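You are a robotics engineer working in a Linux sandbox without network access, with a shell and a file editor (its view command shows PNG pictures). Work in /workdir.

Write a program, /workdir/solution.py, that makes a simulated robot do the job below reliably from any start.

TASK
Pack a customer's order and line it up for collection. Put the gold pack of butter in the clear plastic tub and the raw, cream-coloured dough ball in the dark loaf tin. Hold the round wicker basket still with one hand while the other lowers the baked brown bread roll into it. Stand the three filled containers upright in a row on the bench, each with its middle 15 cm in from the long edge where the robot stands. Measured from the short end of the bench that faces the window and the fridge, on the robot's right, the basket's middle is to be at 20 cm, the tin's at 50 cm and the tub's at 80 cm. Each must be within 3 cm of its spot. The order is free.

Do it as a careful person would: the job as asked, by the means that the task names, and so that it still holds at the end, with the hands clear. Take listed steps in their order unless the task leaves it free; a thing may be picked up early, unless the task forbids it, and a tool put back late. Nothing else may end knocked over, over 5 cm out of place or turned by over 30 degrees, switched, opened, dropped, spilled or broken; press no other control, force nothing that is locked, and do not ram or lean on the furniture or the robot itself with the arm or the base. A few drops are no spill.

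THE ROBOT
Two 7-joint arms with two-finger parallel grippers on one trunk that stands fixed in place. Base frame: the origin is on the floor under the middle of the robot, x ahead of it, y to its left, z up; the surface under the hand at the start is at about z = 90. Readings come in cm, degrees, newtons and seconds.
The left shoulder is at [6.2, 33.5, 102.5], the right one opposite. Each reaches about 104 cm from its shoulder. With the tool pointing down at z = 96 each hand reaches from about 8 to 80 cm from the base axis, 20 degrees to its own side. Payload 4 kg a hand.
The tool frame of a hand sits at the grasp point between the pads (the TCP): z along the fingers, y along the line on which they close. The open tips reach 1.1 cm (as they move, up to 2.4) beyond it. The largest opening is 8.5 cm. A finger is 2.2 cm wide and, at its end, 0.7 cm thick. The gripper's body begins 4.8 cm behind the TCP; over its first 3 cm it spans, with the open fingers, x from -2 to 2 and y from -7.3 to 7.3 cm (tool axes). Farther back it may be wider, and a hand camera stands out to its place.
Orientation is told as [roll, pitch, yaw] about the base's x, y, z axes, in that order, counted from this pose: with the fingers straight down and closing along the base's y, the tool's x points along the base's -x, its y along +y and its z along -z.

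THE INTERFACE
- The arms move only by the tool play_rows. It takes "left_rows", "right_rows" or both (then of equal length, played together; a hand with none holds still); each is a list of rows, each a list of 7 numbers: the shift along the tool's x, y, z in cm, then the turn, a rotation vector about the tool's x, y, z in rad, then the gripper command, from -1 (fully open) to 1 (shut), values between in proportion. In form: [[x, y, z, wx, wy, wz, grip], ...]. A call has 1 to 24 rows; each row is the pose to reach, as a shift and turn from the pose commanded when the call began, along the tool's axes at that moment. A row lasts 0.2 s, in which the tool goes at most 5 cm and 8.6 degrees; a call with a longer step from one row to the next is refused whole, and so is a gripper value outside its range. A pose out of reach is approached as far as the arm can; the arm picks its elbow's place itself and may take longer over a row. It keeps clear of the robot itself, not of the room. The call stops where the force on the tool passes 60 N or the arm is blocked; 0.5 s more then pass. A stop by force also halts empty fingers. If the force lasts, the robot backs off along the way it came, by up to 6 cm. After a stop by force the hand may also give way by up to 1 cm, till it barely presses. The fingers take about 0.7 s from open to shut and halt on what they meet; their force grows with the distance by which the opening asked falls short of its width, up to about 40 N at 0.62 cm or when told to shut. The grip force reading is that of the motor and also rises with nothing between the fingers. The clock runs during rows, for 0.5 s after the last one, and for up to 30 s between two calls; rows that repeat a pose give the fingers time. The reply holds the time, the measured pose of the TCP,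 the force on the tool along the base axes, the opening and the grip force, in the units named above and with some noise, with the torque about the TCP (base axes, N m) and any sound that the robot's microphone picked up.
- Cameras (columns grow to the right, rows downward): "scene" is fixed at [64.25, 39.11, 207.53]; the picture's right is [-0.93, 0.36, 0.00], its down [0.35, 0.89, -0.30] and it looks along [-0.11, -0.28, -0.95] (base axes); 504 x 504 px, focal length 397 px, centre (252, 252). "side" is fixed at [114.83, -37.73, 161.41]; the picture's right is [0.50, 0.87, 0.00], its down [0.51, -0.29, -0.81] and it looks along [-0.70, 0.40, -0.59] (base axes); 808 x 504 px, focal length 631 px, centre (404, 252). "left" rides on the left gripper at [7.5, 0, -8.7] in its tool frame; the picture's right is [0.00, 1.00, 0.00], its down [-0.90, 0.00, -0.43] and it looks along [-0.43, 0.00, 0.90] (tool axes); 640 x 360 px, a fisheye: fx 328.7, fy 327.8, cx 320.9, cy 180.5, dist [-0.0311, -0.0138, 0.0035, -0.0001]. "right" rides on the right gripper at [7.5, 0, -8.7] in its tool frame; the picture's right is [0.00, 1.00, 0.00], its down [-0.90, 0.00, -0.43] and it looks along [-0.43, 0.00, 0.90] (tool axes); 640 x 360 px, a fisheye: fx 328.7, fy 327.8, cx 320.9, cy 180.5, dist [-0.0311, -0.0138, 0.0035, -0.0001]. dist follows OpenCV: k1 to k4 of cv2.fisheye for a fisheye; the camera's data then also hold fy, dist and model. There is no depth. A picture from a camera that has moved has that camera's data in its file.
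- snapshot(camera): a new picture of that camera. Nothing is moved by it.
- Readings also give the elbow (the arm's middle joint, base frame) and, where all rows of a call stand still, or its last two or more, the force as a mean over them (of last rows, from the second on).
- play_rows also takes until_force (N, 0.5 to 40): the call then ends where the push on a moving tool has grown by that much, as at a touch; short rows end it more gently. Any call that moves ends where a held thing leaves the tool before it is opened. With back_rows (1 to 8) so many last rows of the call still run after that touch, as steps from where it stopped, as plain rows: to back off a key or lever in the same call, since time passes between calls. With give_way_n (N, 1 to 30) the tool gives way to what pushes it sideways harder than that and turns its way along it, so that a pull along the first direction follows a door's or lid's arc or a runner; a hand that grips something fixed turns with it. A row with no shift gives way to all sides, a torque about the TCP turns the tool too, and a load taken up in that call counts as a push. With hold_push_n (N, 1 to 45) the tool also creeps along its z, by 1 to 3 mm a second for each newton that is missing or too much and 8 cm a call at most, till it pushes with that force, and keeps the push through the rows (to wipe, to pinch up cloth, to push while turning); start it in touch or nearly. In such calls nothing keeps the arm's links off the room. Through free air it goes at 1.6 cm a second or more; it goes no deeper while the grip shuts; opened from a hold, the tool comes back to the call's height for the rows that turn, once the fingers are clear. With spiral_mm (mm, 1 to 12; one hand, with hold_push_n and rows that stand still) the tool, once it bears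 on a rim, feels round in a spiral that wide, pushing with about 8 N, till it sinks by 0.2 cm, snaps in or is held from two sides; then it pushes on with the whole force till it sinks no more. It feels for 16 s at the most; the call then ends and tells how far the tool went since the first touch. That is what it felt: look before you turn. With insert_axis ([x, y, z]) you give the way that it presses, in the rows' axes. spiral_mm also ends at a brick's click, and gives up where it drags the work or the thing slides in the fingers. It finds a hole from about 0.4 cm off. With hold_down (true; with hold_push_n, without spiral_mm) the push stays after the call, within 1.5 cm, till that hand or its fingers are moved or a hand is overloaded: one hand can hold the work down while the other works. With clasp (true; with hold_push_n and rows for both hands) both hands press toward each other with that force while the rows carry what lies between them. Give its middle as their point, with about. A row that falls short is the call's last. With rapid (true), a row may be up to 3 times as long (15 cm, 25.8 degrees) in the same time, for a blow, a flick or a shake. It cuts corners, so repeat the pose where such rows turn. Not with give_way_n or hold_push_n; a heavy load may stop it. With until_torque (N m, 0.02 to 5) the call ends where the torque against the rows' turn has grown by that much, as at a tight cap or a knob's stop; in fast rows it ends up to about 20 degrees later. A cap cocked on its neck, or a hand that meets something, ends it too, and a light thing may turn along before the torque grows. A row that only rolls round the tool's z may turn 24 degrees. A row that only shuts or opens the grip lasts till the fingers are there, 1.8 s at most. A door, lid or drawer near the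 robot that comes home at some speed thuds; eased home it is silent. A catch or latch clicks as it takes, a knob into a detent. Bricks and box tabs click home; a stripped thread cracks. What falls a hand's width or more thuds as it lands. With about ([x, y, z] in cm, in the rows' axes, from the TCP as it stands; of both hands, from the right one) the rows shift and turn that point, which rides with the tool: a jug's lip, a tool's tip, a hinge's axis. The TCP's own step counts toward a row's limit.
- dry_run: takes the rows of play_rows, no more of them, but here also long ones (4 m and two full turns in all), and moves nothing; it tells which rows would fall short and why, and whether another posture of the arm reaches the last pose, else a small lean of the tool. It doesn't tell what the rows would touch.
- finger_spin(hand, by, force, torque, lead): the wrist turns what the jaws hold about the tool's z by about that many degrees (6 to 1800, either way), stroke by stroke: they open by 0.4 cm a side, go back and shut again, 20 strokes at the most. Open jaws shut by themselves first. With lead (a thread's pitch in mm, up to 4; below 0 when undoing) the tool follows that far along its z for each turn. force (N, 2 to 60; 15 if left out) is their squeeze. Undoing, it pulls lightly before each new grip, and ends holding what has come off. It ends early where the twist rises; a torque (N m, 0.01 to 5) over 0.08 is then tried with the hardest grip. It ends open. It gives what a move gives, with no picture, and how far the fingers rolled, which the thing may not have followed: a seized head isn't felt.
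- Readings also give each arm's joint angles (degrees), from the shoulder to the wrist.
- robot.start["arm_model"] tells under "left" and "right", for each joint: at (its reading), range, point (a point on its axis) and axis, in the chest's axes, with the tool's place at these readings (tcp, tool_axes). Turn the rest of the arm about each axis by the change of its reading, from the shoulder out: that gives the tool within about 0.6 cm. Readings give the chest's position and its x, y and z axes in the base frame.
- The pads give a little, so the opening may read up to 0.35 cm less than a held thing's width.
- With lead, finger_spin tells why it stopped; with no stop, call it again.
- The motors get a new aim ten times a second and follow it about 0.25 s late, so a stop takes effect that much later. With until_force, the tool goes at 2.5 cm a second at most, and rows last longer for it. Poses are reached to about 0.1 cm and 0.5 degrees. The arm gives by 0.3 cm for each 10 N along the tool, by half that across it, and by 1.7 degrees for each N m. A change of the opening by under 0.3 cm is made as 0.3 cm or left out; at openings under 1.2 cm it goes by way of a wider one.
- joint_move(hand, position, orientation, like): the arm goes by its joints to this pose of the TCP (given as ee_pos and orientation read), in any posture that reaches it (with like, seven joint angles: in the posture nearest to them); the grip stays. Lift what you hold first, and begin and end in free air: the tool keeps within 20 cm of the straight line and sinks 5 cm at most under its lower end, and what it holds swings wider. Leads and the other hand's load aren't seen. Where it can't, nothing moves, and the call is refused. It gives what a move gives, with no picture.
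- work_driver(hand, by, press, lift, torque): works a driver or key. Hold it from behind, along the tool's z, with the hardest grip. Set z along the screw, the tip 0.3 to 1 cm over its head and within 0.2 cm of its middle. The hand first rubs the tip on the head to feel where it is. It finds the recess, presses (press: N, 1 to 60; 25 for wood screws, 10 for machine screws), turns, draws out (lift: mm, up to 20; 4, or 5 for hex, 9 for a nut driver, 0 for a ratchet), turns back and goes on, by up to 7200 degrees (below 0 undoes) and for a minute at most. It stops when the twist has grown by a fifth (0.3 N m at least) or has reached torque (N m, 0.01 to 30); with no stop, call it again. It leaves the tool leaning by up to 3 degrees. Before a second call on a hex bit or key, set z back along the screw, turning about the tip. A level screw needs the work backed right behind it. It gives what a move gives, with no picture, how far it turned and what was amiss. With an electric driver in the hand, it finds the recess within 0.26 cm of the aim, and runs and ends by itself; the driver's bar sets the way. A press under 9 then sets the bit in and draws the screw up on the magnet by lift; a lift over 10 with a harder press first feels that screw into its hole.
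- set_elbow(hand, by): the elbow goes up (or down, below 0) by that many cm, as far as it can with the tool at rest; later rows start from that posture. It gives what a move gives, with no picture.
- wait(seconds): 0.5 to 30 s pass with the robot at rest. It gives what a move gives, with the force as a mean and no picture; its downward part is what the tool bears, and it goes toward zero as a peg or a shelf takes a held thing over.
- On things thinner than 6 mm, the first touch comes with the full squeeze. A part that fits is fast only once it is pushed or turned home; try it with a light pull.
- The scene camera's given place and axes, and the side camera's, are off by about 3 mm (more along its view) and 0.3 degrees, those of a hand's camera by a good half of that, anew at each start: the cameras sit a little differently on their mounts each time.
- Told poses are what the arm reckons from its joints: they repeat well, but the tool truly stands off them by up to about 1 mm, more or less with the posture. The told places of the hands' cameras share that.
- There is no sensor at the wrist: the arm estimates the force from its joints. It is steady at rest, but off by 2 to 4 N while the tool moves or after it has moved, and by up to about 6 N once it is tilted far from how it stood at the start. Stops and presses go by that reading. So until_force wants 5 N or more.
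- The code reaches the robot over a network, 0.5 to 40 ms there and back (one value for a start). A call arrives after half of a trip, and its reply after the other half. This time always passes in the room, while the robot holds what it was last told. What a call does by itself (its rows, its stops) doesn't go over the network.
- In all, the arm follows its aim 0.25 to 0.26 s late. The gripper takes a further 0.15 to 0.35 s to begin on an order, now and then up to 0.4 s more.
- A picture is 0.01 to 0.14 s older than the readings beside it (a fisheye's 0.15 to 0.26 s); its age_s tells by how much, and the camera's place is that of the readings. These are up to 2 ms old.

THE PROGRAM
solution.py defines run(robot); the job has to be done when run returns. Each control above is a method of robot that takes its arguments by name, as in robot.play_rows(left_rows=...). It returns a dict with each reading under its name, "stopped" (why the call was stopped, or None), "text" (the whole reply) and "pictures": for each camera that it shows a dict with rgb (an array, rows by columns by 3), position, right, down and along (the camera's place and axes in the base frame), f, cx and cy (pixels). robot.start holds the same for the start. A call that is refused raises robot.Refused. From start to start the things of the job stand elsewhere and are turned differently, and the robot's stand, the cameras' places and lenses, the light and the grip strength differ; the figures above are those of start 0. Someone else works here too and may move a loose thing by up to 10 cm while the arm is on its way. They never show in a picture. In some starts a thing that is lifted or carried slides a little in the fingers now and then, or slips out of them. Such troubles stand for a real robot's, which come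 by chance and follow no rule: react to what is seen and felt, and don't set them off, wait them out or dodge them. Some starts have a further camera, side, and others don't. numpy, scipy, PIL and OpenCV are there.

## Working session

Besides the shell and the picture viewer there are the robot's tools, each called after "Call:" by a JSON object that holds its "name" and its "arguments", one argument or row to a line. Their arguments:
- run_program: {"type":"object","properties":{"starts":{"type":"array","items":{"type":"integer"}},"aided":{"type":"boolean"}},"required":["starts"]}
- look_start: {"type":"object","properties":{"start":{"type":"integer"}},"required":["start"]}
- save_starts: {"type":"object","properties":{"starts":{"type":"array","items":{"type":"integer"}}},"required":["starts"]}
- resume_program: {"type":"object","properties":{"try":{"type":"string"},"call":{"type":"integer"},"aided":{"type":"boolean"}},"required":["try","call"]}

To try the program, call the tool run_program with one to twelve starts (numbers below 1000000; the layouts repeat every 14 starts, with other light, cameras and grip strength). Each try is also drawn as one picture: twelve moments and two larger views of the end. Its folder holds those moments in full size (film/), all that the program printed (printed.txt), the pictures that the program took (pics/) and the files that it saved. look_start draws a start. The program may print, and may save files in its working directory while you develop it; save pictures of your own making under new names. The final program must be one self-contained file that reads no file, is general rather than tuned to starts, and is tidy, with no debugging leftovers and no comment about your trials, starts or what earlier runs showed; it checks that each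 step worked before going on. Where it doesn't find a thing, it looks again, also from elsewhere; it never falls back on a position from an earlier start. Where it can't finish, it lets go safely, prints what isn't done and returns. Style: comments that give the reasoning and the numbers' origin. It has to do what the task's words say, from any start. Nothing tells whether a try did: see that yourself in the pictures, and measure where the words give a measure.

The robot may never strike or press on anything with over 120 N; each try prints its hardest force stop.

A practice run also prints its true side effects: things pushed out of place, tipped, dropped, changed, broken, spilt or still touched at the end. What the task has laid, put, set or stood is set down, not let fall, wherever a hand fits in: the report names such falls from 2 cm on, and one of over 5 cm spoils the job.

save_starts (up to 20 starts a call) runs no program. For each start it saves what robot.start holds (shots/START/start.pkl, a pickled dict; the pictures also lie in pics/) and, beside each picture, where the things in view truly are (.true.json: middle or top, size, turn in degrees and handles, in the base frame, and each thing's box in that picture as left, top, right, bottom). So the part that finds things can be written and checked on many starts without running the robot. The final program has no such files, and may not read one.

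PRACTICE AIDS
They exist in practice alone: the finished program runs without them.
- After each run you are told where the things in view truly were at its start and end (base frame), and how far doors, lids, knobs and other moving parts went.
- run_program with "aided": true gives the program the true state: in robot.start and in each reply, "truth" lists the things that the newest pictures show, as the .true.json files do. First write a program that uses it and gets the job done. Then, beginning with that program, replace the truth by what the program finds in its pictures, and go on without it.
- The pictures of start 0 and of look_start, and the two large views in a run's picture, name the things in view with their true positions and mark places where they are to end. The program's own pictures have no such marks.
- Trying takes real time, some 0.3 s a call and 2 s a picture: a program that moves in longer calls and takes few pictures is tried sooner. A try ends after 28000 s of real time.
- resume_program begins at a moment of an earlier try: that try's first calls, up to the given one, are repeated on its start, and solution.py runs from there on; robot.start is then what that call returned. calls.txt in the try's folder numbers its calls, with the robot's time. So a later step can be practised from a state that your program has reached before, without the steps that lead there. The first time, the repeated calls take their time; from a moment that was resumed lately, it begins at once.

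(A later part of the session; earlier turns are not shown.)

```bash
cd /workdir && cat src/p3a_view.py src/p3b_match.py
```

```text
# ------------------------------------------------------------------------------------------------
# Pictures
# ------------------------------------------------------------------------------------------------

# Logarithms of R, G and B are mixed into lightness, redness and yellowness. Exposure and colour
# cast then only add a constant, which is taken off by counting from the bench's own colour.
TONES = np.array([[1 / 3, 1 / 3, 1 / 3], [1, -1, 0], [0, 1, -1]], np.float32).T
FISHEYE_RADIUS = 335    # px; beyond it the picture is black


def grid(xs, ys, z):
    x, y = np.meshgrid(xs, ys, indexing="ij")
    return np.stack([x, y, np.full_like(x, z)], -1)


class View:
    """One picture, to be read at places in the room. The given balls hide what is behind them."""

    def __init__(self, picture, balls):
        self.camera = picture
        self.screens = []       # opaque containers, whose walls hide what lies low
        self.eye = np.array(picture["position"], float)
        self.axes = np.array([picture[key] for key in ("right", "down", "along")], float).T
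        clear = np.ones(picture["rgb"].shape[:2], np.float32)
        if "dist" in picture:
            v, u = np.indices(clear.shape)
            clear[np.hypot(u - picture["cx"], v - picture["cy"]) > FISHEYE_RADIUS] = 0
        middles, radii = balls
        ahead = (middles - self.eye) @ self.axes[:, 2] > radii
        sizes = 1.3 * radii[ahead] / self.pixel_size(middles[ahead]) + 4
        for (u, v), size in zip(self.pixels(middles[ahead]).clip(-9999, 9999), sizes):
            cv2.circle(clear, (round(u), round(v)), round(size), 0, -1)
        # The 8 keeps the grain of dark pixels from growing in the logarithm.
        self.layers = np.dstack([np.log(picture["rgb"].astype(np.float32) + 8) @ TONES, clear])
        tones, seen = self.read(grid(np.arange(38.0, 90), np.arange(-48.0, 48), BENCH_Z))
        if seen.any():
            wood = seen & (tones[0] > np.percentile(tones[0, seen], 80) - 0.5)
            self.layers[..., :3] -= np.median(tones[:, wood], axis=1)

    def pixel_size(self, points):
        return np.linalg.norm(points - self.eye, axis=-1) / self.camera["f"]

    def pixels(self, points):
        camera, rays = self.camera, (points - self.eye) @ self.axes
        if "dist" in camera:
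            off = np.maximum(np.hypot(rays[..., 0], rays[..., 1]), 1e-9)
            angle = np.minimum(np.arctan2(off, rays[..., 2]), 1.5)
            scale = angle * np.polyval([*camera["dist"][::-1], 1], angle ** 2) / off
        else:
            scale = 1 / np.maximum(rays[..., 2], 1e-3)
        focal = [camera["f"], camera.get("fy", camera["f"])]
        return rays[..., :2] * scale[..., None] * focal + [camera["cx"], camera["cy"]]

    def read(self, points, blur=0.0):
        """The tones at points (rows, columns, 3), blurred by so many pixels, and which are seen."""
        layers = cv2.GaussianBlur(self.layers, (0, 0), blur) if blur > 0.5 else self.layers
        values = cv2.remap(layers, self.pixels(points).astype(np.float32), None, cv2.INTER_LINEAR)
        seen = values[..., 3] > 0.97
        for screen in self.screens:
            below = screen.foot + screen.shape.height - points[..., 2:]
            if below.min() > 1.0:
                rays = self.eye - points
                at_rim = screen.beside(points + rays * below / rays[..., 2:])
                seen &= np.where(screen.beside(points) < 0, at_rim < -screen.shape.wall, at_rim > 0.3)
        return np.moveaxis(values[..., :3], -1, 0), seen


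@dataclass(frozen=True)
class Look:
    """How a thing shows in a picture; the numbers are measured from pictures of it."""
    sign: Callable      # of lightness, redness and yellowness; higher on the thing than round it
    faint: float        # a step of this size in the sign counts as half of a sure edge
    tones: tuple        # the ranges of lightness, redness and yellowness inside its outline
    least: float        # the sureness from which on it counts as seen
    period: float = 0   # the turn after which it looks the same; 0 for round things
    band: float = 0     # where only its rim stands out: the rim's width


# Where a sign is cut off, more would only bring out the thing's print or the grain of the wood.
LOOKS = {
    "tin": Look(lambda light, red, yellow: np.minimum(-0.5 * light - 2 * yellow, 0.75), 0.2,
                ((-2.0, -0.25), (-0.2, 0.08), (-0.4, 0.02)), 0.2, 180),
    # Its rim is lighter than the shade beside it, and than the weave inside.
    "basket": Look(lambda light, red, yellow: light, 0.05,
                   ((-0.7, 0.25), (-0.04, 0.2), (-0.04, 0.2)), 0.3, band=0.6),
    # The clear lip draws whatever is behind it toward a light grey.
    "tub": Look(lambda light, red, yellow: -np.hypot(0.6 * (light + 0.1), red + yellow + 0.5), 0.03,
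                ((-0.4, 0.25), (-0.1, 0.1), (-0.17, 0.04)), 0.22, 180, band=1.45),
    "butter": Look(lambda light, red, yellow: np.minimum(yellow, 0.6), 0.2,
                   ((-1.5, 0.25), (-0.08, 0.3), (0.2, 3.0)), 0.22, 180),
    "roll": Look(lambda light, red, yellow: np.maximum(3 * red - 0.3 * light, 0.1), 0.1,
                 ((-0.7, 0.15), (0.1, 0.4), (-0.05, 0.35)), 0.3),
    # Lighter than wood, and more yellow for its redness than wood or flour are.
    "dough": Look(lambda light, red, yellow: light - 3 * red + 1.3 * yellow, 0.1,
                  ((-0.2, 0.4), (-0.13, 0.02), (-0.14, 0.12)), 0.35, 180),
}


@cache
def body(name):
    """Points whose outline is what the cameras see of a thing, in its own axes."""
    shape = SHAPES[name]
    if name == "basket":
        rings = [(6.3, (8.82, 8.82), 8.82)]
    elif name == "tub":
        rings = [(9.85, (8.75, 8.1), 3.7)]
    elif name == "tin":
        rings = [(0.0, (9.6, 3.6), 1.0), (6.7, (12.55, 6.55), 1.7)]
    elif name in SOFT:          # a dome that is widest 1.3 cm up
        rings = [(1.3 + np.sin(a) * (shape.height - 1.0 if a > 0 else 1.3),
                  np.cos(a) * np.array(shape.half), np.cos(a) * shape.corner)
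                 for a in np.radians([-60, -30, 0, 15, 30, 45, 60, 75])]
    else:
        rings = [(z, shape.half, shape.corner) for z in (0.15, shape.height - 0.15)]
    return np.vstack([np.c_[points, np.full(len(points), z)] for z, half, corner in rings
                      for points in [outline(half, corner, 0.5)[0]]])


def contour_height(thing):
    return thing.foot + (body(thing.name)[-1, 2] if thing.name in CONTENT else thing.shape.height / 2)


def contour(thing, eye, count):
    """Evenly spaced points on a thing's outline as seen from eye, and their outward normals."""
    z = contour_height(thing)
    rays = body(thing.name + thing.stance) @ thing.axes.T + thing.base - eye
    flat = eye + rays * ((z - eye[2]) / rays[:, 2:])
    loop = flat[cv2.convexHull(flat[:, :2].astype(np.float32), returnPoints=False).ravel()]
    points = evenly(loop, count)
    normals = np.cross(np.roll(points, -1, 0) - np.roll(points, 1, 0), UP)
    return points, normals / np.linalg.norm(normals, axis=1, keepdims=True)


def slope(values, width, axis=-1):
    """The height of the step down at each place, for steps that are blurred by about width."""
    orders = [int(n == axis % values.ndim) for n in range(values.ndim)]
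    return -2.5 * np.ravel(width)[-1] * ndimage.gaussian_filter(values, width, order=orders)


def weight(view, points):
    """A picture tells more from near by, and from above, where an error of height matters less."""
    rays = view.eye - points
    return view.pixel_size(points) ** -0.5 * (rays[..., 2] / np.linalg.norm(rays, axis=-1)) ** 3


def worth(view, thing):
    """A picture's weight for a thing, by how much of its outline it shows; under a third is no use."""
    shown = view.read(contour(thing, view.eye, 40)[0][None])[1].mean()
    return weight(view, thing.base) * shown if shown > 0.35 else 0.0


def best_views(views, thing):
    """The few pictures that tell most about a thing."""
    ranked = sorted(((worth(view, thing), view) for view in views), key=lambda each: -each[0])
    return [view for value, view in ranked[:5] if value > 0.15 * ranked[0][0]]


SPACING = 0.08
ACROSS = np.arange(-50, 41) * SPACING   # where a picture is read across an outline


def crossings(view, thing):
    """Lines across a thing's outline: how each moves with the thing, how sure an edge is along it,
    the tones along it, and what of it is seen."""
    look = LOOKS[thing.name]
    points, normals = contour(thing, view.eye, 240)
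    tones, seen = view.read(points[:, None] + ACROSS[:, None] * normals[:, None])
    # Each three neighbouring lines are merged, against the grain of the picture.
    sign = look.sign(*tones).reshape(80, 3, -1).mean(1)
    # The blur grows with the distance, as the error of a camera's calibration does.
    width = (0.1 + 0.002 * np.linalg.norm(thing.base - view.eye)) / SPACING
    seen = ndimage.minimum_filter1d(seen.reshape(80, 3, -1).all(1), 1 + 2 * round(1.5 * width))
    step = slope(sign, (0, width))
    if look.band:
        step = (seen * step - ndimage.shift(seen * step, (0, round(look.band / SPACING)), order=0)) / 2
    # A bold edge counts little more than a faint one, so that a whole faint outline beats a part
    # of some other thing's.
    sure = seen * step / (np.abs(step) + look.faint)
    points, normals = points[1::3], normals[1::3]
    moves = np.c_[normals[:, :2], np.radians(np.cross(points - thing.base, normals)[:, 2])]
    return moves, sure, tones[:, 1::3], seen


def fit(views, thing):
    """Shift and turn a thing until its outline lies on the edges in the pictures."""
    twist = {"roll": 0, "basket": 0, "dough": 12}.get(thing.name, 5)
    for scale in (1.0, 0.4, 0.15):
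        shifts, turns = np.linspace(-1.4, 1.4, 15), np.unique(np.linspace(-twist, twist, 7))
        trials = scale * np.stack(np.meshgrid(shifts, shifts, turns), -1).reshape(-1, 3)
        sums = np.zeros(len(trials))
        for view in views:
            moves, sure, _, _ = crossings(view, thing)
            at = np.clip((trials @ moves.T - ACROSS[0]) / SPACING, 0, len(ACROSS) - 1.001)
            line, index = np.arange(len(moves)), at.astype(int)
            sure = sure[line, index] + (at - index) * np.diff(sure)[line, index]
            sums += weight(view, thing.base) * sure.mean(1)
        sums /= sum(worth(view, thing) for view in views) + 1e-9
        # Along a side whose ends aren't seen nothing tells its place, and it stays where it is.
        dx, dy, dyaw = trials[np.argmax(sums - 0.015 * np.hypot(trials[:, 0], trials[:, 1]))]
        thing = replace(thing, x=thing.x + dx, y=thing.y + dy, yaw=thing.yaw + dyaw)
    return thing


def sureness(views, thing):
    """How well pictures bear a thing out, from 0 to 1: an edge along its outline, with its colour
    inside. Other things often match a part of the outline, so only the worse half counts."""
    depth = 1.2 if thing.name in CONTENT else 3.0
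    low, high = np.transpose(LOOKS[thing.name].tones)
    scores, weights = [0.0], [1e-9]
    for view in views:
        _, sure, tones, seen = crossings(view, thing)
        on, inside = seen[:, ACROSS == 0].ravel(), seen & (-depth < ACROSS) & (ACROSS < -0.3 * depth)
        if on.sum() < 16 or not inside.any():
            continue
        # Stretches of a tenth of the outline are judged; each may be off as the calibration is.
        leeway = 0.25 + 0.005 * np.linalg.norm(thing.base - view.eye)
        stretches = ndimage.uniform_filter1d(sure[on][:, np.abs(ACROSS) < leeway], 8, 0, mode="wrap")
        colour = np.median(tones[:, inside], axis=1)
        if np.all((low < colour) & (colour < high)):
            scores.append(np.sort(stretches.max(1))[:on.sum() // 2].mean())
        else:
            scores.append(0.0)
        weights.append(worth(view, thing))
    # Glare can hide a thing from one camera, so the pictures that do show it count for more.
    return np.sqrt(np.average(np.maximum(scores, 0) ** 2, weights=weights))


def truest(views, thing):
    """A thing fitted to pictures. The tub's sides differ by only 1.4 cm, and a pack that stands up
    is hard to read from afar, so these are also tried at a quarter turn."""
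    match = fit(views, thing)
    if thing.name == "tub" or thing.stance:
        turned = fit(views, replace(match, yaw=match.yaw + 90))
        if sureness(views, turned) > sureness(views, match) + 0.02:
            return turned
    return match


def edge_map(views, points, sign, faint, width):
    """How sure a downward edge of a sign is along x and y, at each point of a square grid."""
    cell = points[1, 0, 0] - points[0, 0, 0]
    edges, weights = 0.0, 1e-6
    for view in views:
        tones, seen = view.read(points, blur=0.4 * cell / view.pixel_size(points).min())
        step = np.stack([slope(sign(*tones), (width, width), axis) for axis in (0, 1)], -1)
        part = (ndimage.minimum_filter(seen, 5) * weight(view, points))[..., None]
        edges = edges + part * step / (np.linalg.norm(step, axis=-1, keepdims=True) + faint)
        weights = weights + part
    return (edges / weights).astype(np.float32)


def guesses(views, thing, low, high):
    """The four likeliest poses of a thing with its middle between two corners, to about a cm."""
    look, cell = LOOKS[thing.name], 0.4
    rim = round((np.hypot(*thing.shape.half) + 1) / cell)
    xs, ys = (np.arange(a - rim * cell, b + rim * cell, cell) for a, b in zip(low, high))
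    edges = edge_map(views, grid(xs, ys, contour_height(thing)), look.sign, look.faint,
                     0.8 if look.band else 1.3)
    yaws = np.arange(0, look.period, 60 / thing.shape.half[0]) if look.period else [0.0]
    scores = []
    for yaw in yaws:
        spots, normals = contour(replace(thing, x=0, y=0, yaw=yaw), 1e4 * UP, 400)
        pattern = np.zeros((2 * rim + 1, 2 * rim + 1, 2), np.float32)
        for inset, sense in [(0, 1), (look.band, -1)] if look.band else [(0, 1)]:
            cells = np.round((spots - inset * normals)[:, :2] / cell).astype(int) + rim
            np.add.at(pattern, tuple(cells.T), sense * normals[:, :2])
        scores.append(cv2.matchTemplate(edges, pattern, cv2.TM_CCORR))
    best, which = np.max(scores, axis=0), np.argmax(scores, axis=0)
    peaks = np.argwhere(best == ndimage.maximum_filter(best, 11))
    peaks = peaks[np.argsort(-best[tuple(peaks.T)])[:4]]
    return [replace(thing, x=xs[i + rim], y=ys[k + rim], yaw=yaws[which[i, k]]) for i, k in peaks]


def find_bench(views):
    """The two straight edges, at a right angle, where light wood ends toward the robot and toward
    its right. None if they don't show."""
    cell = 0.25
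    points = grid(np.arange(5, 90, cell), np.arange(-90, 60, cell), BENCH_Z)
    edges = edge_map(views, points, lambda light, red, yellow: np.clip(light + yellow, -0.8, -0.05),
                     0.2, 1.3)
    found = []
    for yaw in np.arange(-15, 15.1, 0.25):
        axes = turn(UP, yaw)[:2, :2]
        offsets = np.round((points[..., :2] @ axes + 150) / cell).astype(int)
        rising = -edges @ axes
        # For each line square to an axis: the length of sure edge that lies on it.
        lengths = [ndimage.gaussian_filter1d(
            np.bincount(offsets[..., n].ravel(), rising[..., n].ravel()), 1.0) * cell for n in (0, 1)]
        corner = axes @ [length.argmax() * cell - 150 for length in lengths]
        found.append(([length.max() for length in lengths], Bench(np.r_[corner, BENCH_Z], yaw)))
    lengths, bench = max(found, key=lambda each: sum(each[0]))
    return bench if min(lengths) > 10 else None     # more than the edge of any loose thing gives


class Clutter:
    """A map of what else lies on the bench: whatever is duller than the wood and flour near it."""
    CELL = 0.5

    def __init__(self):
        self.points = grid(np.arange(0, 110, self.CELL), np.arange(-90, 100, self.CELL), BENCH_Z + 1)
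        self.tone = np.full(self.points.shape[:2], np.nan)
        self.contrast = np.zeros_like(self.tone)

    def cells(self, points):
        return (points - self.points[0, 0])[..., :2] / self.CELL

    def covered(self, things, eye):
        """Which cells the things hide from an eye, with 1.5 cm more for errors of their places."""
        mask = np.zeros(self.tone.shape, np.uint8)
        for thing in things:
            rays = thing.hull() - eye
            cells = self.cells(eye + rays * (self.points[0, 0, 2] - eye[2]) / rays[:, 2:])
            cv2.fillConvexPoly(mask, cv2.convexHull(np.round(cells[:, ::-1]).astype(np.int32)), 1)
        return ndimage.binary_dilation(mask, iterations=round(1.5 / self.CELL))

    def update(self, views, things, bench):
        sums, weights = 0.0, 1e-9
        for view in views:
            blur = 0.5 * self.CELL / view.pixel_size(self.points).min()
            (light, red, yellow), seen = view.read(self.points, blur)
            part = (seen & ~self.covered(things, view.eye)) * weight(view, self.points) ** 2
            # Steel and plastic are less yellow than the bench, turned wood is more red.
            sums, weights = sums + part * (light + yellow - red), weights + part
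        # Cells that are seen only at a flat angle keep what is known of them.
        self.tone = np.where(weights > 0.3, sums / weights, self.tone)
        self.tone[(bench.inside(self.points) < 2) | self.covered(things, 1e4 * UP)] = np.nan
        near = ndimage.generic_filter(self.tone[::4, ::4], lambda tones: np.median(
            np.r_[0, tones[~np.isnan(tones)]]), 13).repeat(4, 0).repeat(4, 1)       # over 26 cm
        # A thing's shade fades over a few cm, and is deeper beside the tall opaque containers.
        shade = sum((0.9 if thing.name in OPAQUE else 0.35)
                    * np.exp(-np.maximum(thing.beside(self.points), 0) / 2.5) for thing in things)
        self.contrast = near - self.tone - shade

    def distances(self, contrast):
        """A function that tells how far points are from clutter of at least this contrast."""
        taken = ndimage.binary_opening(self.contrast > contrast, np.ones((3, 3)))
        taken[-1, -1] = True        # a far corner, so that a bare bench has distances too
        gaps = self.CELL * (ndimage.distance_transform_edt(~taken) - 0.5)
        return lambda points: ndimage.map_coordinates(gaps, np.moveaxis(self.cells(points), -1, 0),
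                                                      order=1, mode="nearest")
```

```bash
cd /workdir && cat src/p3c_sight.py src/p2_plan.py
```

```text
# Places of the left hand (x, y, yaw; the right one mirrors them) for a look over the bench: first
# along the near edge and its corner, then further afield.
VIEWPOINTS = (((40, 16, 0), (40, 34, 25)), ((56, 14, 0), (56, 36, 20), (42, 54, 40)))
VIEW_Z = BENCH_Z + 33       # the hand's camera then sees some 90 by 45 cm
NEAR = 15.0                 # someone else moves a thing by 10 cm at the most


class Sight:
    """What is known of the bench, kept up to date from pictures."""

    def __init__(self, robot, arms):
        self.robot, self.arms = robot, arms
        self.fixed = [camera for camera in ("scene", "side") if camera in robot.start["pictures"]]
        self.bench, self.clutter = None, Clutter()
        self.things = {}
        self.evidence = {name: [] for name in LOOKS}    # its best pictures since a thing last moved
        self.sighted = set()        # the things that the latest look has borne out

    def views(self, cameras, load=None):
        self.robot.wait(seconds=0.5)        # a picture is up to 0.26 s older than its camera's place
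        balls = [arm.balls(arm.pose, arm.read("opening"), arm.read("elbow")) for arm in self.arms]
        if load is not None:
            balls.append((np.vstack([load, load.mean(0)]), np.r_[np.full(len(load), 0.6), 2.6]))
        balls = [np.concatenate(parts) for parts in zip(*balls)]
        return [View(self.robot.snapshot(camera=camera)["pictures"][camera], balls) for camera in cameras]

    def settled(self, thing):
        """A thing at the height where it would rest; None where it can't be."""
        others = [other for other in self.things.values() if other.name != thing.name]
        if self.bench.inside(thing.base) < 1:
            return None
        if thing.name in CONTENT:
            firm = [other for other in others if other.name in CONTENT and other.name in self.sighted]
            return None if any(other.overlaps(thing, -1.5) for other in firm) else thing
        return replace(thing, foot=BENCH_Z + FLOOR * any(other.holds(thing) for other in others))

    def search(self, views, name, around):
        """The best match of a thing, near a place or else on the whole bench, and its sureness."""
        low, high = self.bench.corner[:2], (100, 85)        # as far as the arms reach
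        if around:
            low, high = around.base[:2] - NEAR, around.base[:2] + NEAR
        best, most = None, 0.0
        for stance in [key[len(name):] for key in SHAPES if key.startswith(name)]:
            found = guesses(views, Thing(name, 0, 0, stance=stance), low, high)
            for guess in filter(None, map(self.settled, found)):
                telling = best_views(views, guess)
                match = truest(telling, guess)
                sure = sureness(telling, match) - (0.05 if stance else 0)
                if sure > most:
                    best, most = match, sure
            if most > 0.45:
                break
        return best, most

    def track(self, views, name, everywhere):
        """See whether a thing is still where it was, else where it is, and measure its place."""
        look, prior = LOOKS[name], self.things.get(name)
        self.sighted.discard(name)
        for view in views:
            view.screens = [self.things[screen] for screen in OPAQUE if screen in self.things]
        found, sure, packed = None, 0.0, bool(prior) and prior.foot > BENCH_Z
        if prior:
            telling = best_views(views, prior)
            if not telling:
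                return
            match = fit(telling, prior)
            sure = sureness(telling, match)
            # Nothing in an empty container has its content's colour, so there a faint outline does.
            if sure > (0.15 if packed else look.least):
                found = match
        if not found or not (packed or sure > 0.6):
            match, rival = self.search(views, name, None if everywhere else prior)
            if rival > max(look.least + 0.05, sure + 0.12):
                found = match
        if not found:
            return
        if prior and not prior.differs(found):
            found = prior
        else:
            self.evidence[name] = []
        self.evidence[name] = best_views(set(self.evidence[name] + views), found)
        found = truest(self.evidence[name], found)
        if prior:       # of the yaws at which it looks the same, the one nearest to what was known
            found = replace(found, yaw=prior.yaw + wrap(found.yaw - prior.yaw, look.period or 1e-6))
        self.things = rearranged(self.things, self.settled(found) or found)
        self.sighted.add(name)

    def take_in(self, views):
        self.sighted = set()
        for name in LOOKS:      # the containers come first, as they may hide or hold the rest
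            self.track(views, name, everywhere=True)
        self.clutter.update(views, self.things.values(), self.bench)

    def views_at_rest(self):
        for arm in self.arms:
            arm.withdraw()
        for arm in self.arms:
            arm.visit(arm.rest)
        return self.views(self.fixed + [arm.name for arm in self.arms])

    def update(self):
        """Take the hands out of the way and look with all cameras."""
        self.take_in(self.views_at_rest())

    def survey(self):
        """Look over the bench with the hands' cameras too, and further afield if need be."""
        views = []
        for viewpoints in VIEWPOINTS:
            for arm in self.arms:
                for x, y, yaw in viewpoints:
                    arm.visit(Pose(np.array([x, arm.side * y, VIEW_Z]), pitched(arm.side * yaw, 0)))
                    views += self.views([arm.name])
                arm.visit(arm.rest)
            last = self.views_at_rest()
            self.bench = self.bench or find_bench(views + last)
            if self.bench:
                self.take_in(views + last)
                sighted = self.sighted
                self.take_in(last)      # in case a thing was moved in the meantime
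                self.sighted |= sighted
                if len(self.sighted) == len(LOOKS):
                    return
        # What was seen being packed is still taken to be there; anything else is lost.
        self.things = {name: thing for name, thing in self.things.items()
                       if name in self.sighted or thing.foot > BENCH_Z}

    def inspect(self, arm, names, load=None):
        """Look at some things from where a hand is; load is the hull of what it carries."""
        views = self.views([arm.name, "scene"], load)
        for name in LOOKS:
            if name in names and name in self.things:
                self.track(views, name, everywhere=False)

    def expect(self, moved):
        """A thing has been put somewhere; older pictures of it and of what it holds are void."""
        things = rearranged(self.things, moved)
        for name, thing in things.items():
            if thing is not self.things[name] or thing.holds(moved):
                self.evidence[name] = []
        self.things = things


# ------------------------------------------------------------------------------------------------
# Planning: which hand takes a thing how, and along which way
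# ------------------------------------------------------------------------------------------------

def rim_grips(thing):
    """Poses that pinch a container's wall, and a cost for each. The pads lie flat on the wall; the
    hand may swing sideways along it, which adds reach and makes room."""
    shape = thing.shape
    if thing.name == "basket":
        places = [(a, shape.half[0], 0, 0) for a in range(0, 360, 20)]
    else:
        places = [(a, shape.half[1], 0, 0) for a in (90, 270)]
        if thing.name == "tub":
            places += [(a, shape.half[0], 0, 0) for a in (0, 180)]
        else:   # off its middle the tin hangs askew, but dough in it may leave no other place
            places += [(a, shape.half[1], s, 2.5) for a in (90, 270) for s in (-7.5, 7.5)]
    options = [(*place, swing, flip) for place in places
               for swing in (0, -15, 15, -30, 30, -40, 40) for flip in (1, -1)]
    angle, out, along, cost, swing, flip = np.array(options, float).T
    normal, tangent = heading(thing.yaw + angle), heading(thing.yaw + angle + 90)
    at = (thing.base + normal * (out - shape.wall / 2)[:, None] + tangent * along[:, None]
          + UP * (shape.height - 0.5))
    sin, cos = np.sin(np.radians(shape.pinch)), np.cos(np.radians(shape.pinch))
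    across = normal * cos - UP * sin
    fingers = np.einsum("nij,nj->ni", turn(across, swing), -UP * cos - normal * sin)
    across = across * flip[:, None]
    return Pose(at, np.stack([np.cross(across, fingers), across, fingers], -1)), cost + (swing / 35) ** 2


def item_grips(thing, yaws, pitches):
    """Poses that take a content from above, closing across the given yaws."""
    yaw, pitch = (grid.ravel() for grid in np.meshgrid(yaws, pitches))
    if thing.name in SOFT:
        # Soft things are widest 1.7 cm up, so the open fingers' lower corners go to 0.5 cm.
        lean = np.radians(np.abs(pitch))
        height = 0.5 + tip_reach(WIDEST) * np.cos(lean) + 1.1 * np.sin(lean)
    else:
        # By its upper half only: the finger links then stay high, where the tub is wide.
        height = np.full(len(yaw), thing.shape.height - 0.1)
    return Pose(thing.base + height[:, None] * UP, pitched(yaw, pitch)), yaw, pitch


def closed_on(thing, pose):
    """Where the hand is once it has closed at this pose (see Arm.grip)."""
    shape = thing.shape
    return pose.backed(tip_reach(shape.squeeze) - tip_reach(shape.gape)) if thing.name in SOFT else pose


@dataclass(frozen=True)
class Step:
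    """One thing carried by one hand."""
    arm: Arm
    thing: Thing
    pick: Pose
    goal: Thing
    place: Pose
    merit: float
    into: Thing = None      # the container that it goes into
    helper: Arm = None      # the hand that holds this container still,
    hold: Pose = None       # and where

    def following(self, into, hold):
        """The same step for the container as it has been seen since."""
        goal = replace(self.goal, x=into.x, y=into.y, yaw=self.goal.yaw + into.yaw - self.into.yaw)
        return replace(self, into=into, hold=hold, goal=goal, place=self.place.carried(self.into, into))


@dataclass(frozen=True)
class Planner:
    """Judges poses and ways by the room round them, for one state of the bench."""
    arms: tuple
    bench: Bench
    things: dict
    clutter: Callable       # gives the distance of points from it, as seen from above
    margin: float           # the least room that is accepted
    failed: list            # poses of the hand in steps that went wrong

    def after(self, moved):
        return replace(self, things=rearranged(self.things, moved))

    def filled(self, name):
        item = self.things.get(CONTENT.get(name))
        return item is not None and name in self.things and self.things[name].holds(item)

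    def placed(self, name, within=ON_SPOT):
        return name in self.things and self.things[name].apart(self.bench.spot(name)) < within

    def load(self, name):
        """The names of a thing and of what lies in it."""
        holder = self.things[name]
        return (name, *(item.name for item in self.things.values()
                        if item.name not in CONTENT and holder.holds(item)))

    def room(self, points, skip=(), other=None):
        """Distance of points from the things, the clutter and the other arm's balls."""
        # Clutter is mostly lower than assumed, and its map is coarse: it counts for 1 cm less.
        room = slab(self.clutter(points), points[..., 2] - CLUTTER_TOP) + 1.0
        for thing in self.things.values():
            if thing.name not in skip:
                room = np.minimum(room, thing.distance(points))
        if other is not None:
            gaps = cdist(points.reshape(-1, 3), other[0]) - other[1]
            room = np.minimum(room, gaps.min(-1).reshape(room.shape) - 0.8)     # extra care
        return room

    def hand_room(self, poses, opening, touched, skip=(), other=None):
        """Least room round the hand at each pose. It is meant to be close to the touched things,
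        so its pads may meet them and the rest has only to miss them."""
        middles, radii = hand_balls(opening)
        points = poses.points(middles)
        room = self.room(points, (*skip, *(thing.name for thing in touched)), other) - radii
        body, radii = points[..., PADS:, :], radii[PADS:]
        close = np.min([body[..., 2] - BENCH_Z] + [thing.distance(body) for thing in touched], axis=0)
        return np.minimum(room.min(-1), (close - radii).min(-1) + 1.3)

    def merit(self, arm, poses, opening, touched, skip=(), other=None):
        """How good poses are to come to and leave along the fingers; -inf where they won't do."""
        slack = np.minimum(arm.slack(poses), arm.slack(poses.hover()))
        merit, able = np.full(len(poses), -np.inf), np.flatnonzero(slack > 0)
        if len(able):
            way = stacked([poses[able].backed(by) for by in (0, 2, 4, 7, 10)])
            room = self.hand_room(way, opening, touched, skip, other).min(0)
            crossing = np.maximum(0, -arm.side * poses.at[able, 1])     # into the other arm's half
            merit[able] = np.where(room < self.margin, -np.inf, np.minimum(room, 3.0)
                                   + 0.4 * np.minimum(slack[able], 3.0) - crossing / 40)
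        for pose in self.failed:    # what went wrong once is tried in another way, if there is one
            alike = np.linalg.norm(poses.axes - pose.axes, axis=(-2, -1)) < 0.15    # within 6 degrees
            merit -= 3.0 * (alike & (np.linalg.norm(poses.at - pose.at, axis=-1) < 2))
        return merit

    def way(self, step):
        """The lowest clear way for a step, as (lifted pose, corner or None, pose over the goal).
        A thing that is carried low comes to no harm if it slips."""
        arm, thing = step.arm, step.thing
        start = closed_on(thing, step.pick)
        hull, skip = start.local(thing.hull()), self.load(thing.name)
        other = step.helper and step.helper.balls(step.hold, step.into.shape.held)

        def room(poses):
            hand = self.hand_room(poses, thing.shape.held, (), skip, other)
            return np.minimum(hand, self.room(poses.points(hull), skip, other).min(-1))

        chord = step.place.at - start.at
        aside = np.cross(UP, chord) / max(np.hypot(*chord[:2]), 1e-6)
        least = step.into.shape.height + 2.2 if step.into else 0    # it may slide in the fingers
        for lift in sorted({max(lift, least) for lift in (1.5, 4.0, 6.5, 9.0, 12.0)}):
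            high = start.raised(lift - (thing.foot - BENCH_Z))
            over = step.place.raised(lift - (step.goal.foot - BENCH_Z))
            if step.helper:     # come down on a slant, from the side away from the holding hand
                over = Pose(over.at + 0.25 * (step.into.base - step.hold.at) * [1, 1, 0], over.axes)
            enough = min(1.2, room(high) - 0.1, max(room(over) - 0.1, self.margin))
            for offset in (0, -5, 5, -10, 10, -16, 16):
                via = (high.at + over.at) / 2 + offset * aside if offset else None
                path = arm.between(high, over, level=True, via=via, step=1.5)
                if (room(path).min() >= enough and arm.slack(path).min() > -1.0
                        and (via is None or self.bench.inside(via) > 8)):
                    return high, via, over
        return None

    def best(self, steps):
        """The best of the steps that has a way; those far down the list aren't worth the time."""
        steps = sorted(steps, key=lambda step: -step.merit)[:12]
        return next((step for step in steps if self.way(step)), None)

    def free(self, goal, gap):
        hull = goal.hull()
        return (self.room(hull, self.load(goal.name)).min() > gap and self.bench.inside(hull).min() > 0
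                and all(thing.beside(goal.base) > 0 and goal.beside(thing.base) > 0
                        for thing in self.things.values() if thing.name not in self.load(goal.name)))

    def shift(self, spot):
        """Carry a container by its rim to a spot, and stand it square to the bench."""
        thing, steps = self.things[spot.name], []
        grips, cost = rim_grips(thing)
        square = wrap(spot.yaw - thing.yaw, 180 if thing.name == "tin" else 90)
        turns = {"basket": (0, -30, 30), "tin": (square, 0), "tub": (square, 0)}[thing.name]
        for arm in self.arms:
            picks = self.merit(arm, grips, thing.shape.gape, [thing]) - cost
            able = np.flatnonzero(picks > -np.inf)
            for rank, by in enumerate(turns):
                goal = replace(spot, yaw=thing.yaw + by)
                if not (len(able) and self.free(goal, max(self.margin, 0.6))):
                    continue
                places = grips[able].carried(thing, goal)
                merits = picks[able] - 1.5 * rank + self.merit(
                    arm, places, thing.shape.release, [goal], self.load(thing.name))
                for n in np.argsort(-merits)[:8]:
                    pick, place = grips[able[n]], places[n]
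                    turned = arm.yaw_and_lean(place)[0] - arm.yaw_and_lean(pick)[0]
                    # Not the long way round the last joint's gap.
                    if merits[n] > -np.inf and abs(turned - by) < 90:
                        steps.append(Step(arm, thing, pick, goal, place, merits[n]))
        return self.best(steps)

    def transfers(self, arm, goal, yaws, into=None, other=None):
        """Steps that take a content to a goal, with the hand at one of these yaws there."""
        thing = self.things[goal.name]
        # The tub has no room for a hand that leans much.
        pitches = np.arange(-16, 17, 8) if into and into.name == "tub" else np.arange(-48, 49, 8)
        across = (0, 180) if thing.name == "butter" else np.arange(0, 360, 15)
        picks, pick_yaw, pick_pitch = item_grips(thing, thing.yaw + np.array(across), pitches)
        places, place_yaw, place_pitch = item_grips(goal, yaws, pitches)
        first = self.merit(arm, picks, thing.shape.gape, [thing], other=other)
        if thing.name == "dough":   # across its narrow side, which just fits between the fingers
            first -= (wrap(pick_yaw - thing.yaw, 180) / 30) ** 2
        places = closed_on(thing, places)
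        last = self.merit(arm, places, thing.shape.release, [into] if into else [], [thing.name], other)
        # Butter has to come down as level as it lay; a soft lump settles by itself.
        tipped = np.abs(pick_pitch[:, None] - place_pitch)
        twists = arm.posture(picks)[3][:, None] - arm.posture(places)[3]
        merits = (first[:, None] + last - (pick_pitch[:, None] / 35) ** 2 - tipped / 12
                  - np.abs(twists) / 120)
        merits[tipped > (16 if thing.name in SOFT else 0)] = -np.inf
        steps = []
        for i, k in zip(*np.unravel_index(np.argsort(-merits, axis=None)[:12], merits.shape)):
            if merits[i, k] > -np.inf:
                laid = replace(goal, yaw=thing.yaw + place_yaw[k] - pick_yaw[i])
                steps.append(Step(arm, thing, picks[i], laid, places[k], merits[i, k], into))
        return steps

    def lay(self, spot):
        """Lay a content on the bench at a spot."""
        yaws = self.things[spot.name].yaw + np.arange(0, 360, 30)
        steps = [step for arm in self.arms for step in self.transfers(arm, spot, yaws)]
        return self.best([step for step in steps if self.free(step.goal, 2.0)])

    def fill(self, name):
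        """Put a container's content into it."""
        into = self.things[name]
        goal = replace(self.things[CONTENT[name]], x=into.x, y=into.y, foot=BENCH_Z + FLOOR)
        if name != "basket":
            # The open hand fits into the tin and the tub only with its width along their length.
            yaws = into.yaw + np.array([90, 270])
            return self.best([step for arm in self.arms
                              for step in self.transfers(arm, goal, yaws, into)])
        steps = []
        grips, cost = rim_grips(into)
        for helper, arm in (self.arms, self.arms[::-1]):
            holds = self.merit(helper, grips, into.shape.gape, [into]) - cost / 2
            # The holding hand keeps to its own side of the basket, so the arms don't cross.
            wrists = grips.backed(HAND).at - into.base
            toward = (helper.shoulder - arm.shoulder) / np.linalg.norm(helper.shoulder - arm.shoulder)
            holds[wrists @ toward < 5] = -np.inf
            for n in np.argsort(-holds)[:10]:
                if holds[n] > -np.inf:
                    other = helper.balls(grips[n], into.shape.held)
                    steps += [replace(step, helper=helper, hold=grips[n], merit=step.merit + holds[n])
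                              for step in self.transfers(arm, goal, np.arange(0, 360, 20), into, other)[:3]]
        return self.best(steps)

    def useful(self):
        """A step that does a part of the job, if one is possible now."""
        known = [name for name in CONTENT if name in self.things]
        empty = [name for name in known if CONTENT[name] in self.things and not self.filled(name)]
        step = self.fill("basket") if "basket" in empty else None
        for name in known:
            if not step and not self.placed(name):
                step = self.shift(self.bench.spot(name))
                # An empty basket may only go where both hands get at it.
                if step and name == "basket" and name in empty and not self.after(step.goal).fill(name):
                    step = None
        for name in empty:
            # Dough lies where the tin is pinched, so the tin is filled at its spot.
            if not step and (name == "tub" or name == "tin" and self.placed(name)):
                step = self.fill(name)
        return step

    def free_spots(self, name):
        """Free places near a thing, nearest first and well apart, off the others' spots."""
        thing, spots = self.things[name], []
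        others = [self.bench.spot(other) for other in CONTENT if other != name]
        for far in (7, 11, 15, 20, 26):
            for angle in range(0, 360, 30):
                x, y, _ = thing.base + far * heading(angle)
                spot = replace(thing, x=x, y=y, foot=BENCH_Z)
                hull = spot.hull()
                if (self.free(spot, 3.0) and self.bench.inside(hull).min() > 3
                        and all(other.beside(hull).min() > 2.5 for other in others)
                        and all(spot.apart(taken) > 7 for taken in spots)):
                    spots.append(spot)
        return spots

    def making_room(self):
        """The shortest move of a thing out of the way after which a useful step is possible."""
        packed = [CONTENT[name] for name in CONTENT if self.filled(name)]
        spots = [spot for name in self.things if name not in packed
                 and not (self.filled(name) and self.placed(name)) for spot in self.free_spots(name)]

        def effort(spot):   # handling does a soft thing no good, and a placed container is done
            return (spot.apart(self.things[spot.name]) + 6 * (spot.name in SOFT)
                    + 20 * (spot.name in CONTENT and self.placed(spot.name)))

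        for spot in sorted(spots, key=effort):
            step = self.shift(spot) if spot.name in CONTENT else self.lay(spot)
            if step and self.after(step.goal).useful():
                return step
        return None
```

```bash
cd /workdir && cat src/p4_job.py dev/log.py dev/rec.py
```

```text
# ------------------------------------------------------------------------------------------------
# Doing the job
# ------------------------------------------------------------------------------------------------

MOST_ROUNDS = 30    # the job takes six to eight steps when nothing goes wrong
# Least room and least contrast of clutter. A tight fit is taken only where nothing else is left,
# and after that a faint patch on the bench is taken for shade.
STANDARDS = ((1.0, 0.2), (0.3, 0.2), (0.3, 0.5))


def touch(thing):
    """The push that ends a move: twice the error of the reading, or less than dents soft food."""
    return 6.0 if thing.name in SOFT else 8.0


class Job:
    def __init__(self, robot):
        self.arms = (Arm(robot, "left"), Arm(robot, "right"))
        self.sight = Sight(robot, self.arms)
        self.failed = []
        self.standard = STANDARDS[0]

    def planner(self, margin):
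        sight = self.sight
        clutter = sight.clutter.distances(self.standard[1])
        return Planner(self.arms, sight.bench, sight.things, clutter, margin, self.failed)

    def undone(self, within=ON_SPOT):
        planner = self.planner(0)
        return ([f"the {CONTENT[name]} is not in the {name}" for name in CONTENT if not planner.filled(name)]
                + [f"the {name} is not on its spot" for name in CONTENT if not planner.placed(name, within)])

    def next_step(self):
        for self.standard in STANDARDS if self.undone() else ():
            planner = self.planner(self.standard[0])
            step = planner.useful() or planner.making_room()
            if step:
                return step
        return None

    def aimed(self, thing, pose):
        """A thing as the latest look shows it, and the pose that goes with it, if the plan holds."""
        if thing.name not in self.sight.sighted:
            raise Setback(f"the {thing.name} is not to be seen where it was")
        seen = self.sight.things[thing.name]
        turned = abs(seen.yaw - thing.yaw) > (35 if thing.name in SOFT else 12)
        if seen.apart(thing) > 2.0 or turned or seen.stance != thing.stance:
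            raise Setback(f"the {thing.name} stands otherwise than was planned for")
        if thing.name in SOFT:      # all but round, so the hand needn't turn with it
            seen = replace(seen, yaw=thing.yaw)
        return seen, pose.carried(thing, seen)

    def approach(self, arm, thing, pose):
        """Bring the open hand close over a thing, looking on the way; gives both as corrected."""
        arm.travel(pose.hover(), thing.shape.gape)
        self.sight.inspect(arm, [thing.name])
        thing, pose = self.aimed(thing, pose)
        arm.move(pose.backed(6.0), step=2.0)
        self.sight.inspect(arm, LOOKS)
        return self.aimed(thing, pose)

    def take(self, arm, thing, pose):
        shape, soft = thing.shape, thing.name in SOFT
        if arm.feel(pose, touch(thing)) > 0.7:
            raise Setback(f"the hand met something on its way to the {thing.name}")
        opening = arm.grip(shape.squeeze, keep_tips=soft)
        width = shape.wall or 2 * shape.half[1]     # the pads give by up to 0.35 cm
        if not arm.holding() or not (soft or width - 0.45 < opening < width + 0.6):
            raise Setback(f"the fingers didn't close on the {thing.name}")

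    def set_down(self, arm, thing, place):
        """Lower what is held until it stands; gives by how much that was too early."""
        # A soft thing creeps down in the grip by about 0.5 cm; a firm one is set down by touch.
        return arm.feel(place.raised(0.4 if thing.name in SOFT else -0.25), touch(thing))

    def let_go(self, arm, thing):
        arm.grip(max(arm.asked, thing.shape.release))
        arm.withdraw()

    def deliver(self, step, high, via, over):
        """Take a held thing to its place; gives the step as it was carried out."""
        arm, thing = step.arm, step.thing
        arm.move(high, step=1.5)
        if not arm.holding():
            raise Setback(f"the {thing.name} didn't come along")
        arm.move(over, level=True, via=via, step=2.5)
        if step.into and not step.helper:
            load = arm.pose.points(closed_on(thing, step.pick).local(thing.hull()))
            self.sight.inspect(arm, [step.into.name], load)
            into, over = self.aimed(step.into, over)
            step = step.following(into, None)
            arm.move(over, step=1.5)
        if step.helper and not step.helper.holding():
            raise Setback(f"the {step.into.name} is no longer held")
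        # A thing that has slid in the fingers stands early, a container's rim by up to 3.5 cm.
        if self.set_down(arm, thing, step.place) > (3.5 if thing.name in CONTENT else 2.0):
            raise Setback(f"the {thing.name} met something on its way down")
        return step

    def put_back(self, step, high, via):
        """Return a thing the way it came; if that is barred, lower it where it is."""
        arm, pick = step.arm, closed_on(step.thing, step.pick)
        with suppress(Setback):
            if arm.holding():
                arm.move(arm.pose.raised(max(0, high.at[2] - arm.pose.at[2])), step=1.5)
                away = np.linalg.norm(arm.pose.at - step.place.at) < np.linalg.norm(arm.pose.at - high.at)
                arm.move(high, level=True, via=via if away else None, step=2.5)
        with suppress(Setback):
            if arm.holding():
                self.set_down(arm, step.thing, arm.pose.raised(pick.at[2] - arm.pose.at[2]))

    def carry(self, step):
        arm = step.arm
        if step.helper:
            step = step.following(*self.approach(step.helper, step.into, step.hold))
            self.take(step.helper, step.into, step.hold)
        elif step.into:     # the container is measured while nothing blocks the view
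            arm.travel(step.place.hover())
            self.sight.inspect(arm, [step.into.name])
            step = step.following(self.aimed(step.into, step.place)[0], None)
        thing, pick = self.approach(arm, step.thing, step.pick)
        step = replace(step, thing=thing, pick=pick)
        planner = self.planner(0)
        still = not step.into.differs(planner.things[step.into.name]) if step.into else planner.free(step.goal, 0)
        way = still and planner.way(step)
        if not way:
            raise Setback(f"the way for the {thing.name} has changed")
        self.take(arm, thing, pick)
        try:
            step = self.deliver(step, *way)
        except Setback:
            self.put_back(step, *way[:2])
            self.sight.expect(thing)
            raise
        self.let_go(arm, thing)
        self.sight.expect(step.goal)
        arm.move(step.place.hover())
        self.sight.inspect(arm, [thing.name, step.into and step.into.name])

    def attempt(self, step):
        try:
            self.carry(step)
        except Setback as reason:
            print(f"Trying anew: {reason}.")
            self.failed += [step.pick, step.place]
            self.let_go(step.arm, step.thing)
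        if step.helper:
            self.let_go(step.helper, step.into)

    def run(self):
        sight, surveyed = self.sight, True
        sight.survey()
        if sight.bench is None:
            print("Nothing is done: the bench's edges are not to be seen.")
            return
        for _ in range(MOST_ROUNDS):
            step = self.next_step()
            if step:
                self.attempt(step)
                sight.update()
            elif surveyed:
                break
            # A close look over everything: for what has gone missing, and before the job is left.
            surveyed = not step or not sight.sighted.issuperset(sight.things)
            if surveyed:
                sight.survey()
        for what in self.undone(3.0) + [f"the {name} is not to be seen" for name in LOOKS
                                        if name not in sight.sighted]:
            print(f"Not done: {what}.")


def run(robot):
    Job(robot).run()
_LOG=open('log.txt','w',buffering=1)
_print=print
def print(*a,**k):
    _print(*a,**k); _print(*a,file=_LOG)
def note(*a): _print(*a,file=_LOG)
def _desc(st):
    f=lambda a,p:'(%.0f %.0f y%.0f l%.0f)'%(p.at[0],p.at[1],a.yaw_and_lean(p)[0],np.degrees(np.linalg.norm(a.yaw_and_lean(p)[1])))
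    return '%s %s%s %s>%s m%.1f'%(st.arm.name[0],st.thing.name,'>'+st.into.name if st.into else '',f(st.arm,st.pick),f(st.arm,st.place),st.merit)+(' hold'+f(st.helper,st.hold) if st.helper else '')
_carry=Job.carry
def _c(s,step):
    note('STEP',_desc(step)); _carry(s,step)
Job.carry=_c
_play=Arm.play
def _p(s,steps,**o):
    r=_play(s,steps,**o)
    note('  .',s.reply['time'],s.name[0],len(steps),s.read('ee_pos'),'F',s.read('wrist_force'),'o',s.read('opening'),s.read('finger_force'),'J',[round(j) for j in s.read('joint angles')],o or '',r or '',[(k,v) for k,v in s.reply.items() if 'sound' in k or 'heard' in k] or '')
    return r
Arm.play=_p
import pickle, time as _t
_N=[0]
_views=Sight.views
def _v(s,cameras,load=None):
    V=_views(s,cameras,load)
    for v,c in zip(V,cameras):
        _N[0]+=1; v.tag='%03d%s'%(_N[0],c[:2]); p=dict(v.camera); p['png']=cv2.imencode('.jpg',p.pop('rgb'),[1,97])[1]
        pickle.dump(dict(pic=p,cam=c,load=load,things={k:(t.x,t.y,t.yaw,t.foot,t.stance) for k,t in s.things.items()},
            arms={a.name:(a.pose.at,a.pose.axes,a.read('opening'),a.read('elbow')) for a in s.arms}),open('d%03d.pkl'%_N[0],'wb'))
    note('  look',[v.tag for v in V]); return V
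Sight.views=_v
_track=Sight.track
def _tr(s,views,name,everywhere):
    p=s.things.get(name); t0=_t.process_time(); _track(s,views,name,everywhere); t=s.things.get(name)
    if t is None: note('    %s NONE'%name); return
    moved=p is not None and t.apart(p)>1.2
    note('    %s%s %s %.1f %.1f y%.0f d%.1f sure %.2f %s%s %.1fs'%(name,t.stance,'ok' if name in s.sighted else 'UNSEEN',t.x,t.y,t.yaw,t.apart(p) if p else 0,sureness(best_views(views,t),t),[v.tag for v in s.evidence[name]],' MOVED' if moved else '',_t.process_time()-t0))
Sight.track=_tr
_run=Job.run
def _r(s):
    _run(s); b=s.sight.bench; note('BENCH',b.corner,b.yaw); note('END',{k:(round(t.x,1),round(t.y,1)) for k,t in s.sight.things.items()},'cpu %.0f'%_t.process_time())
Job.run=_r
```

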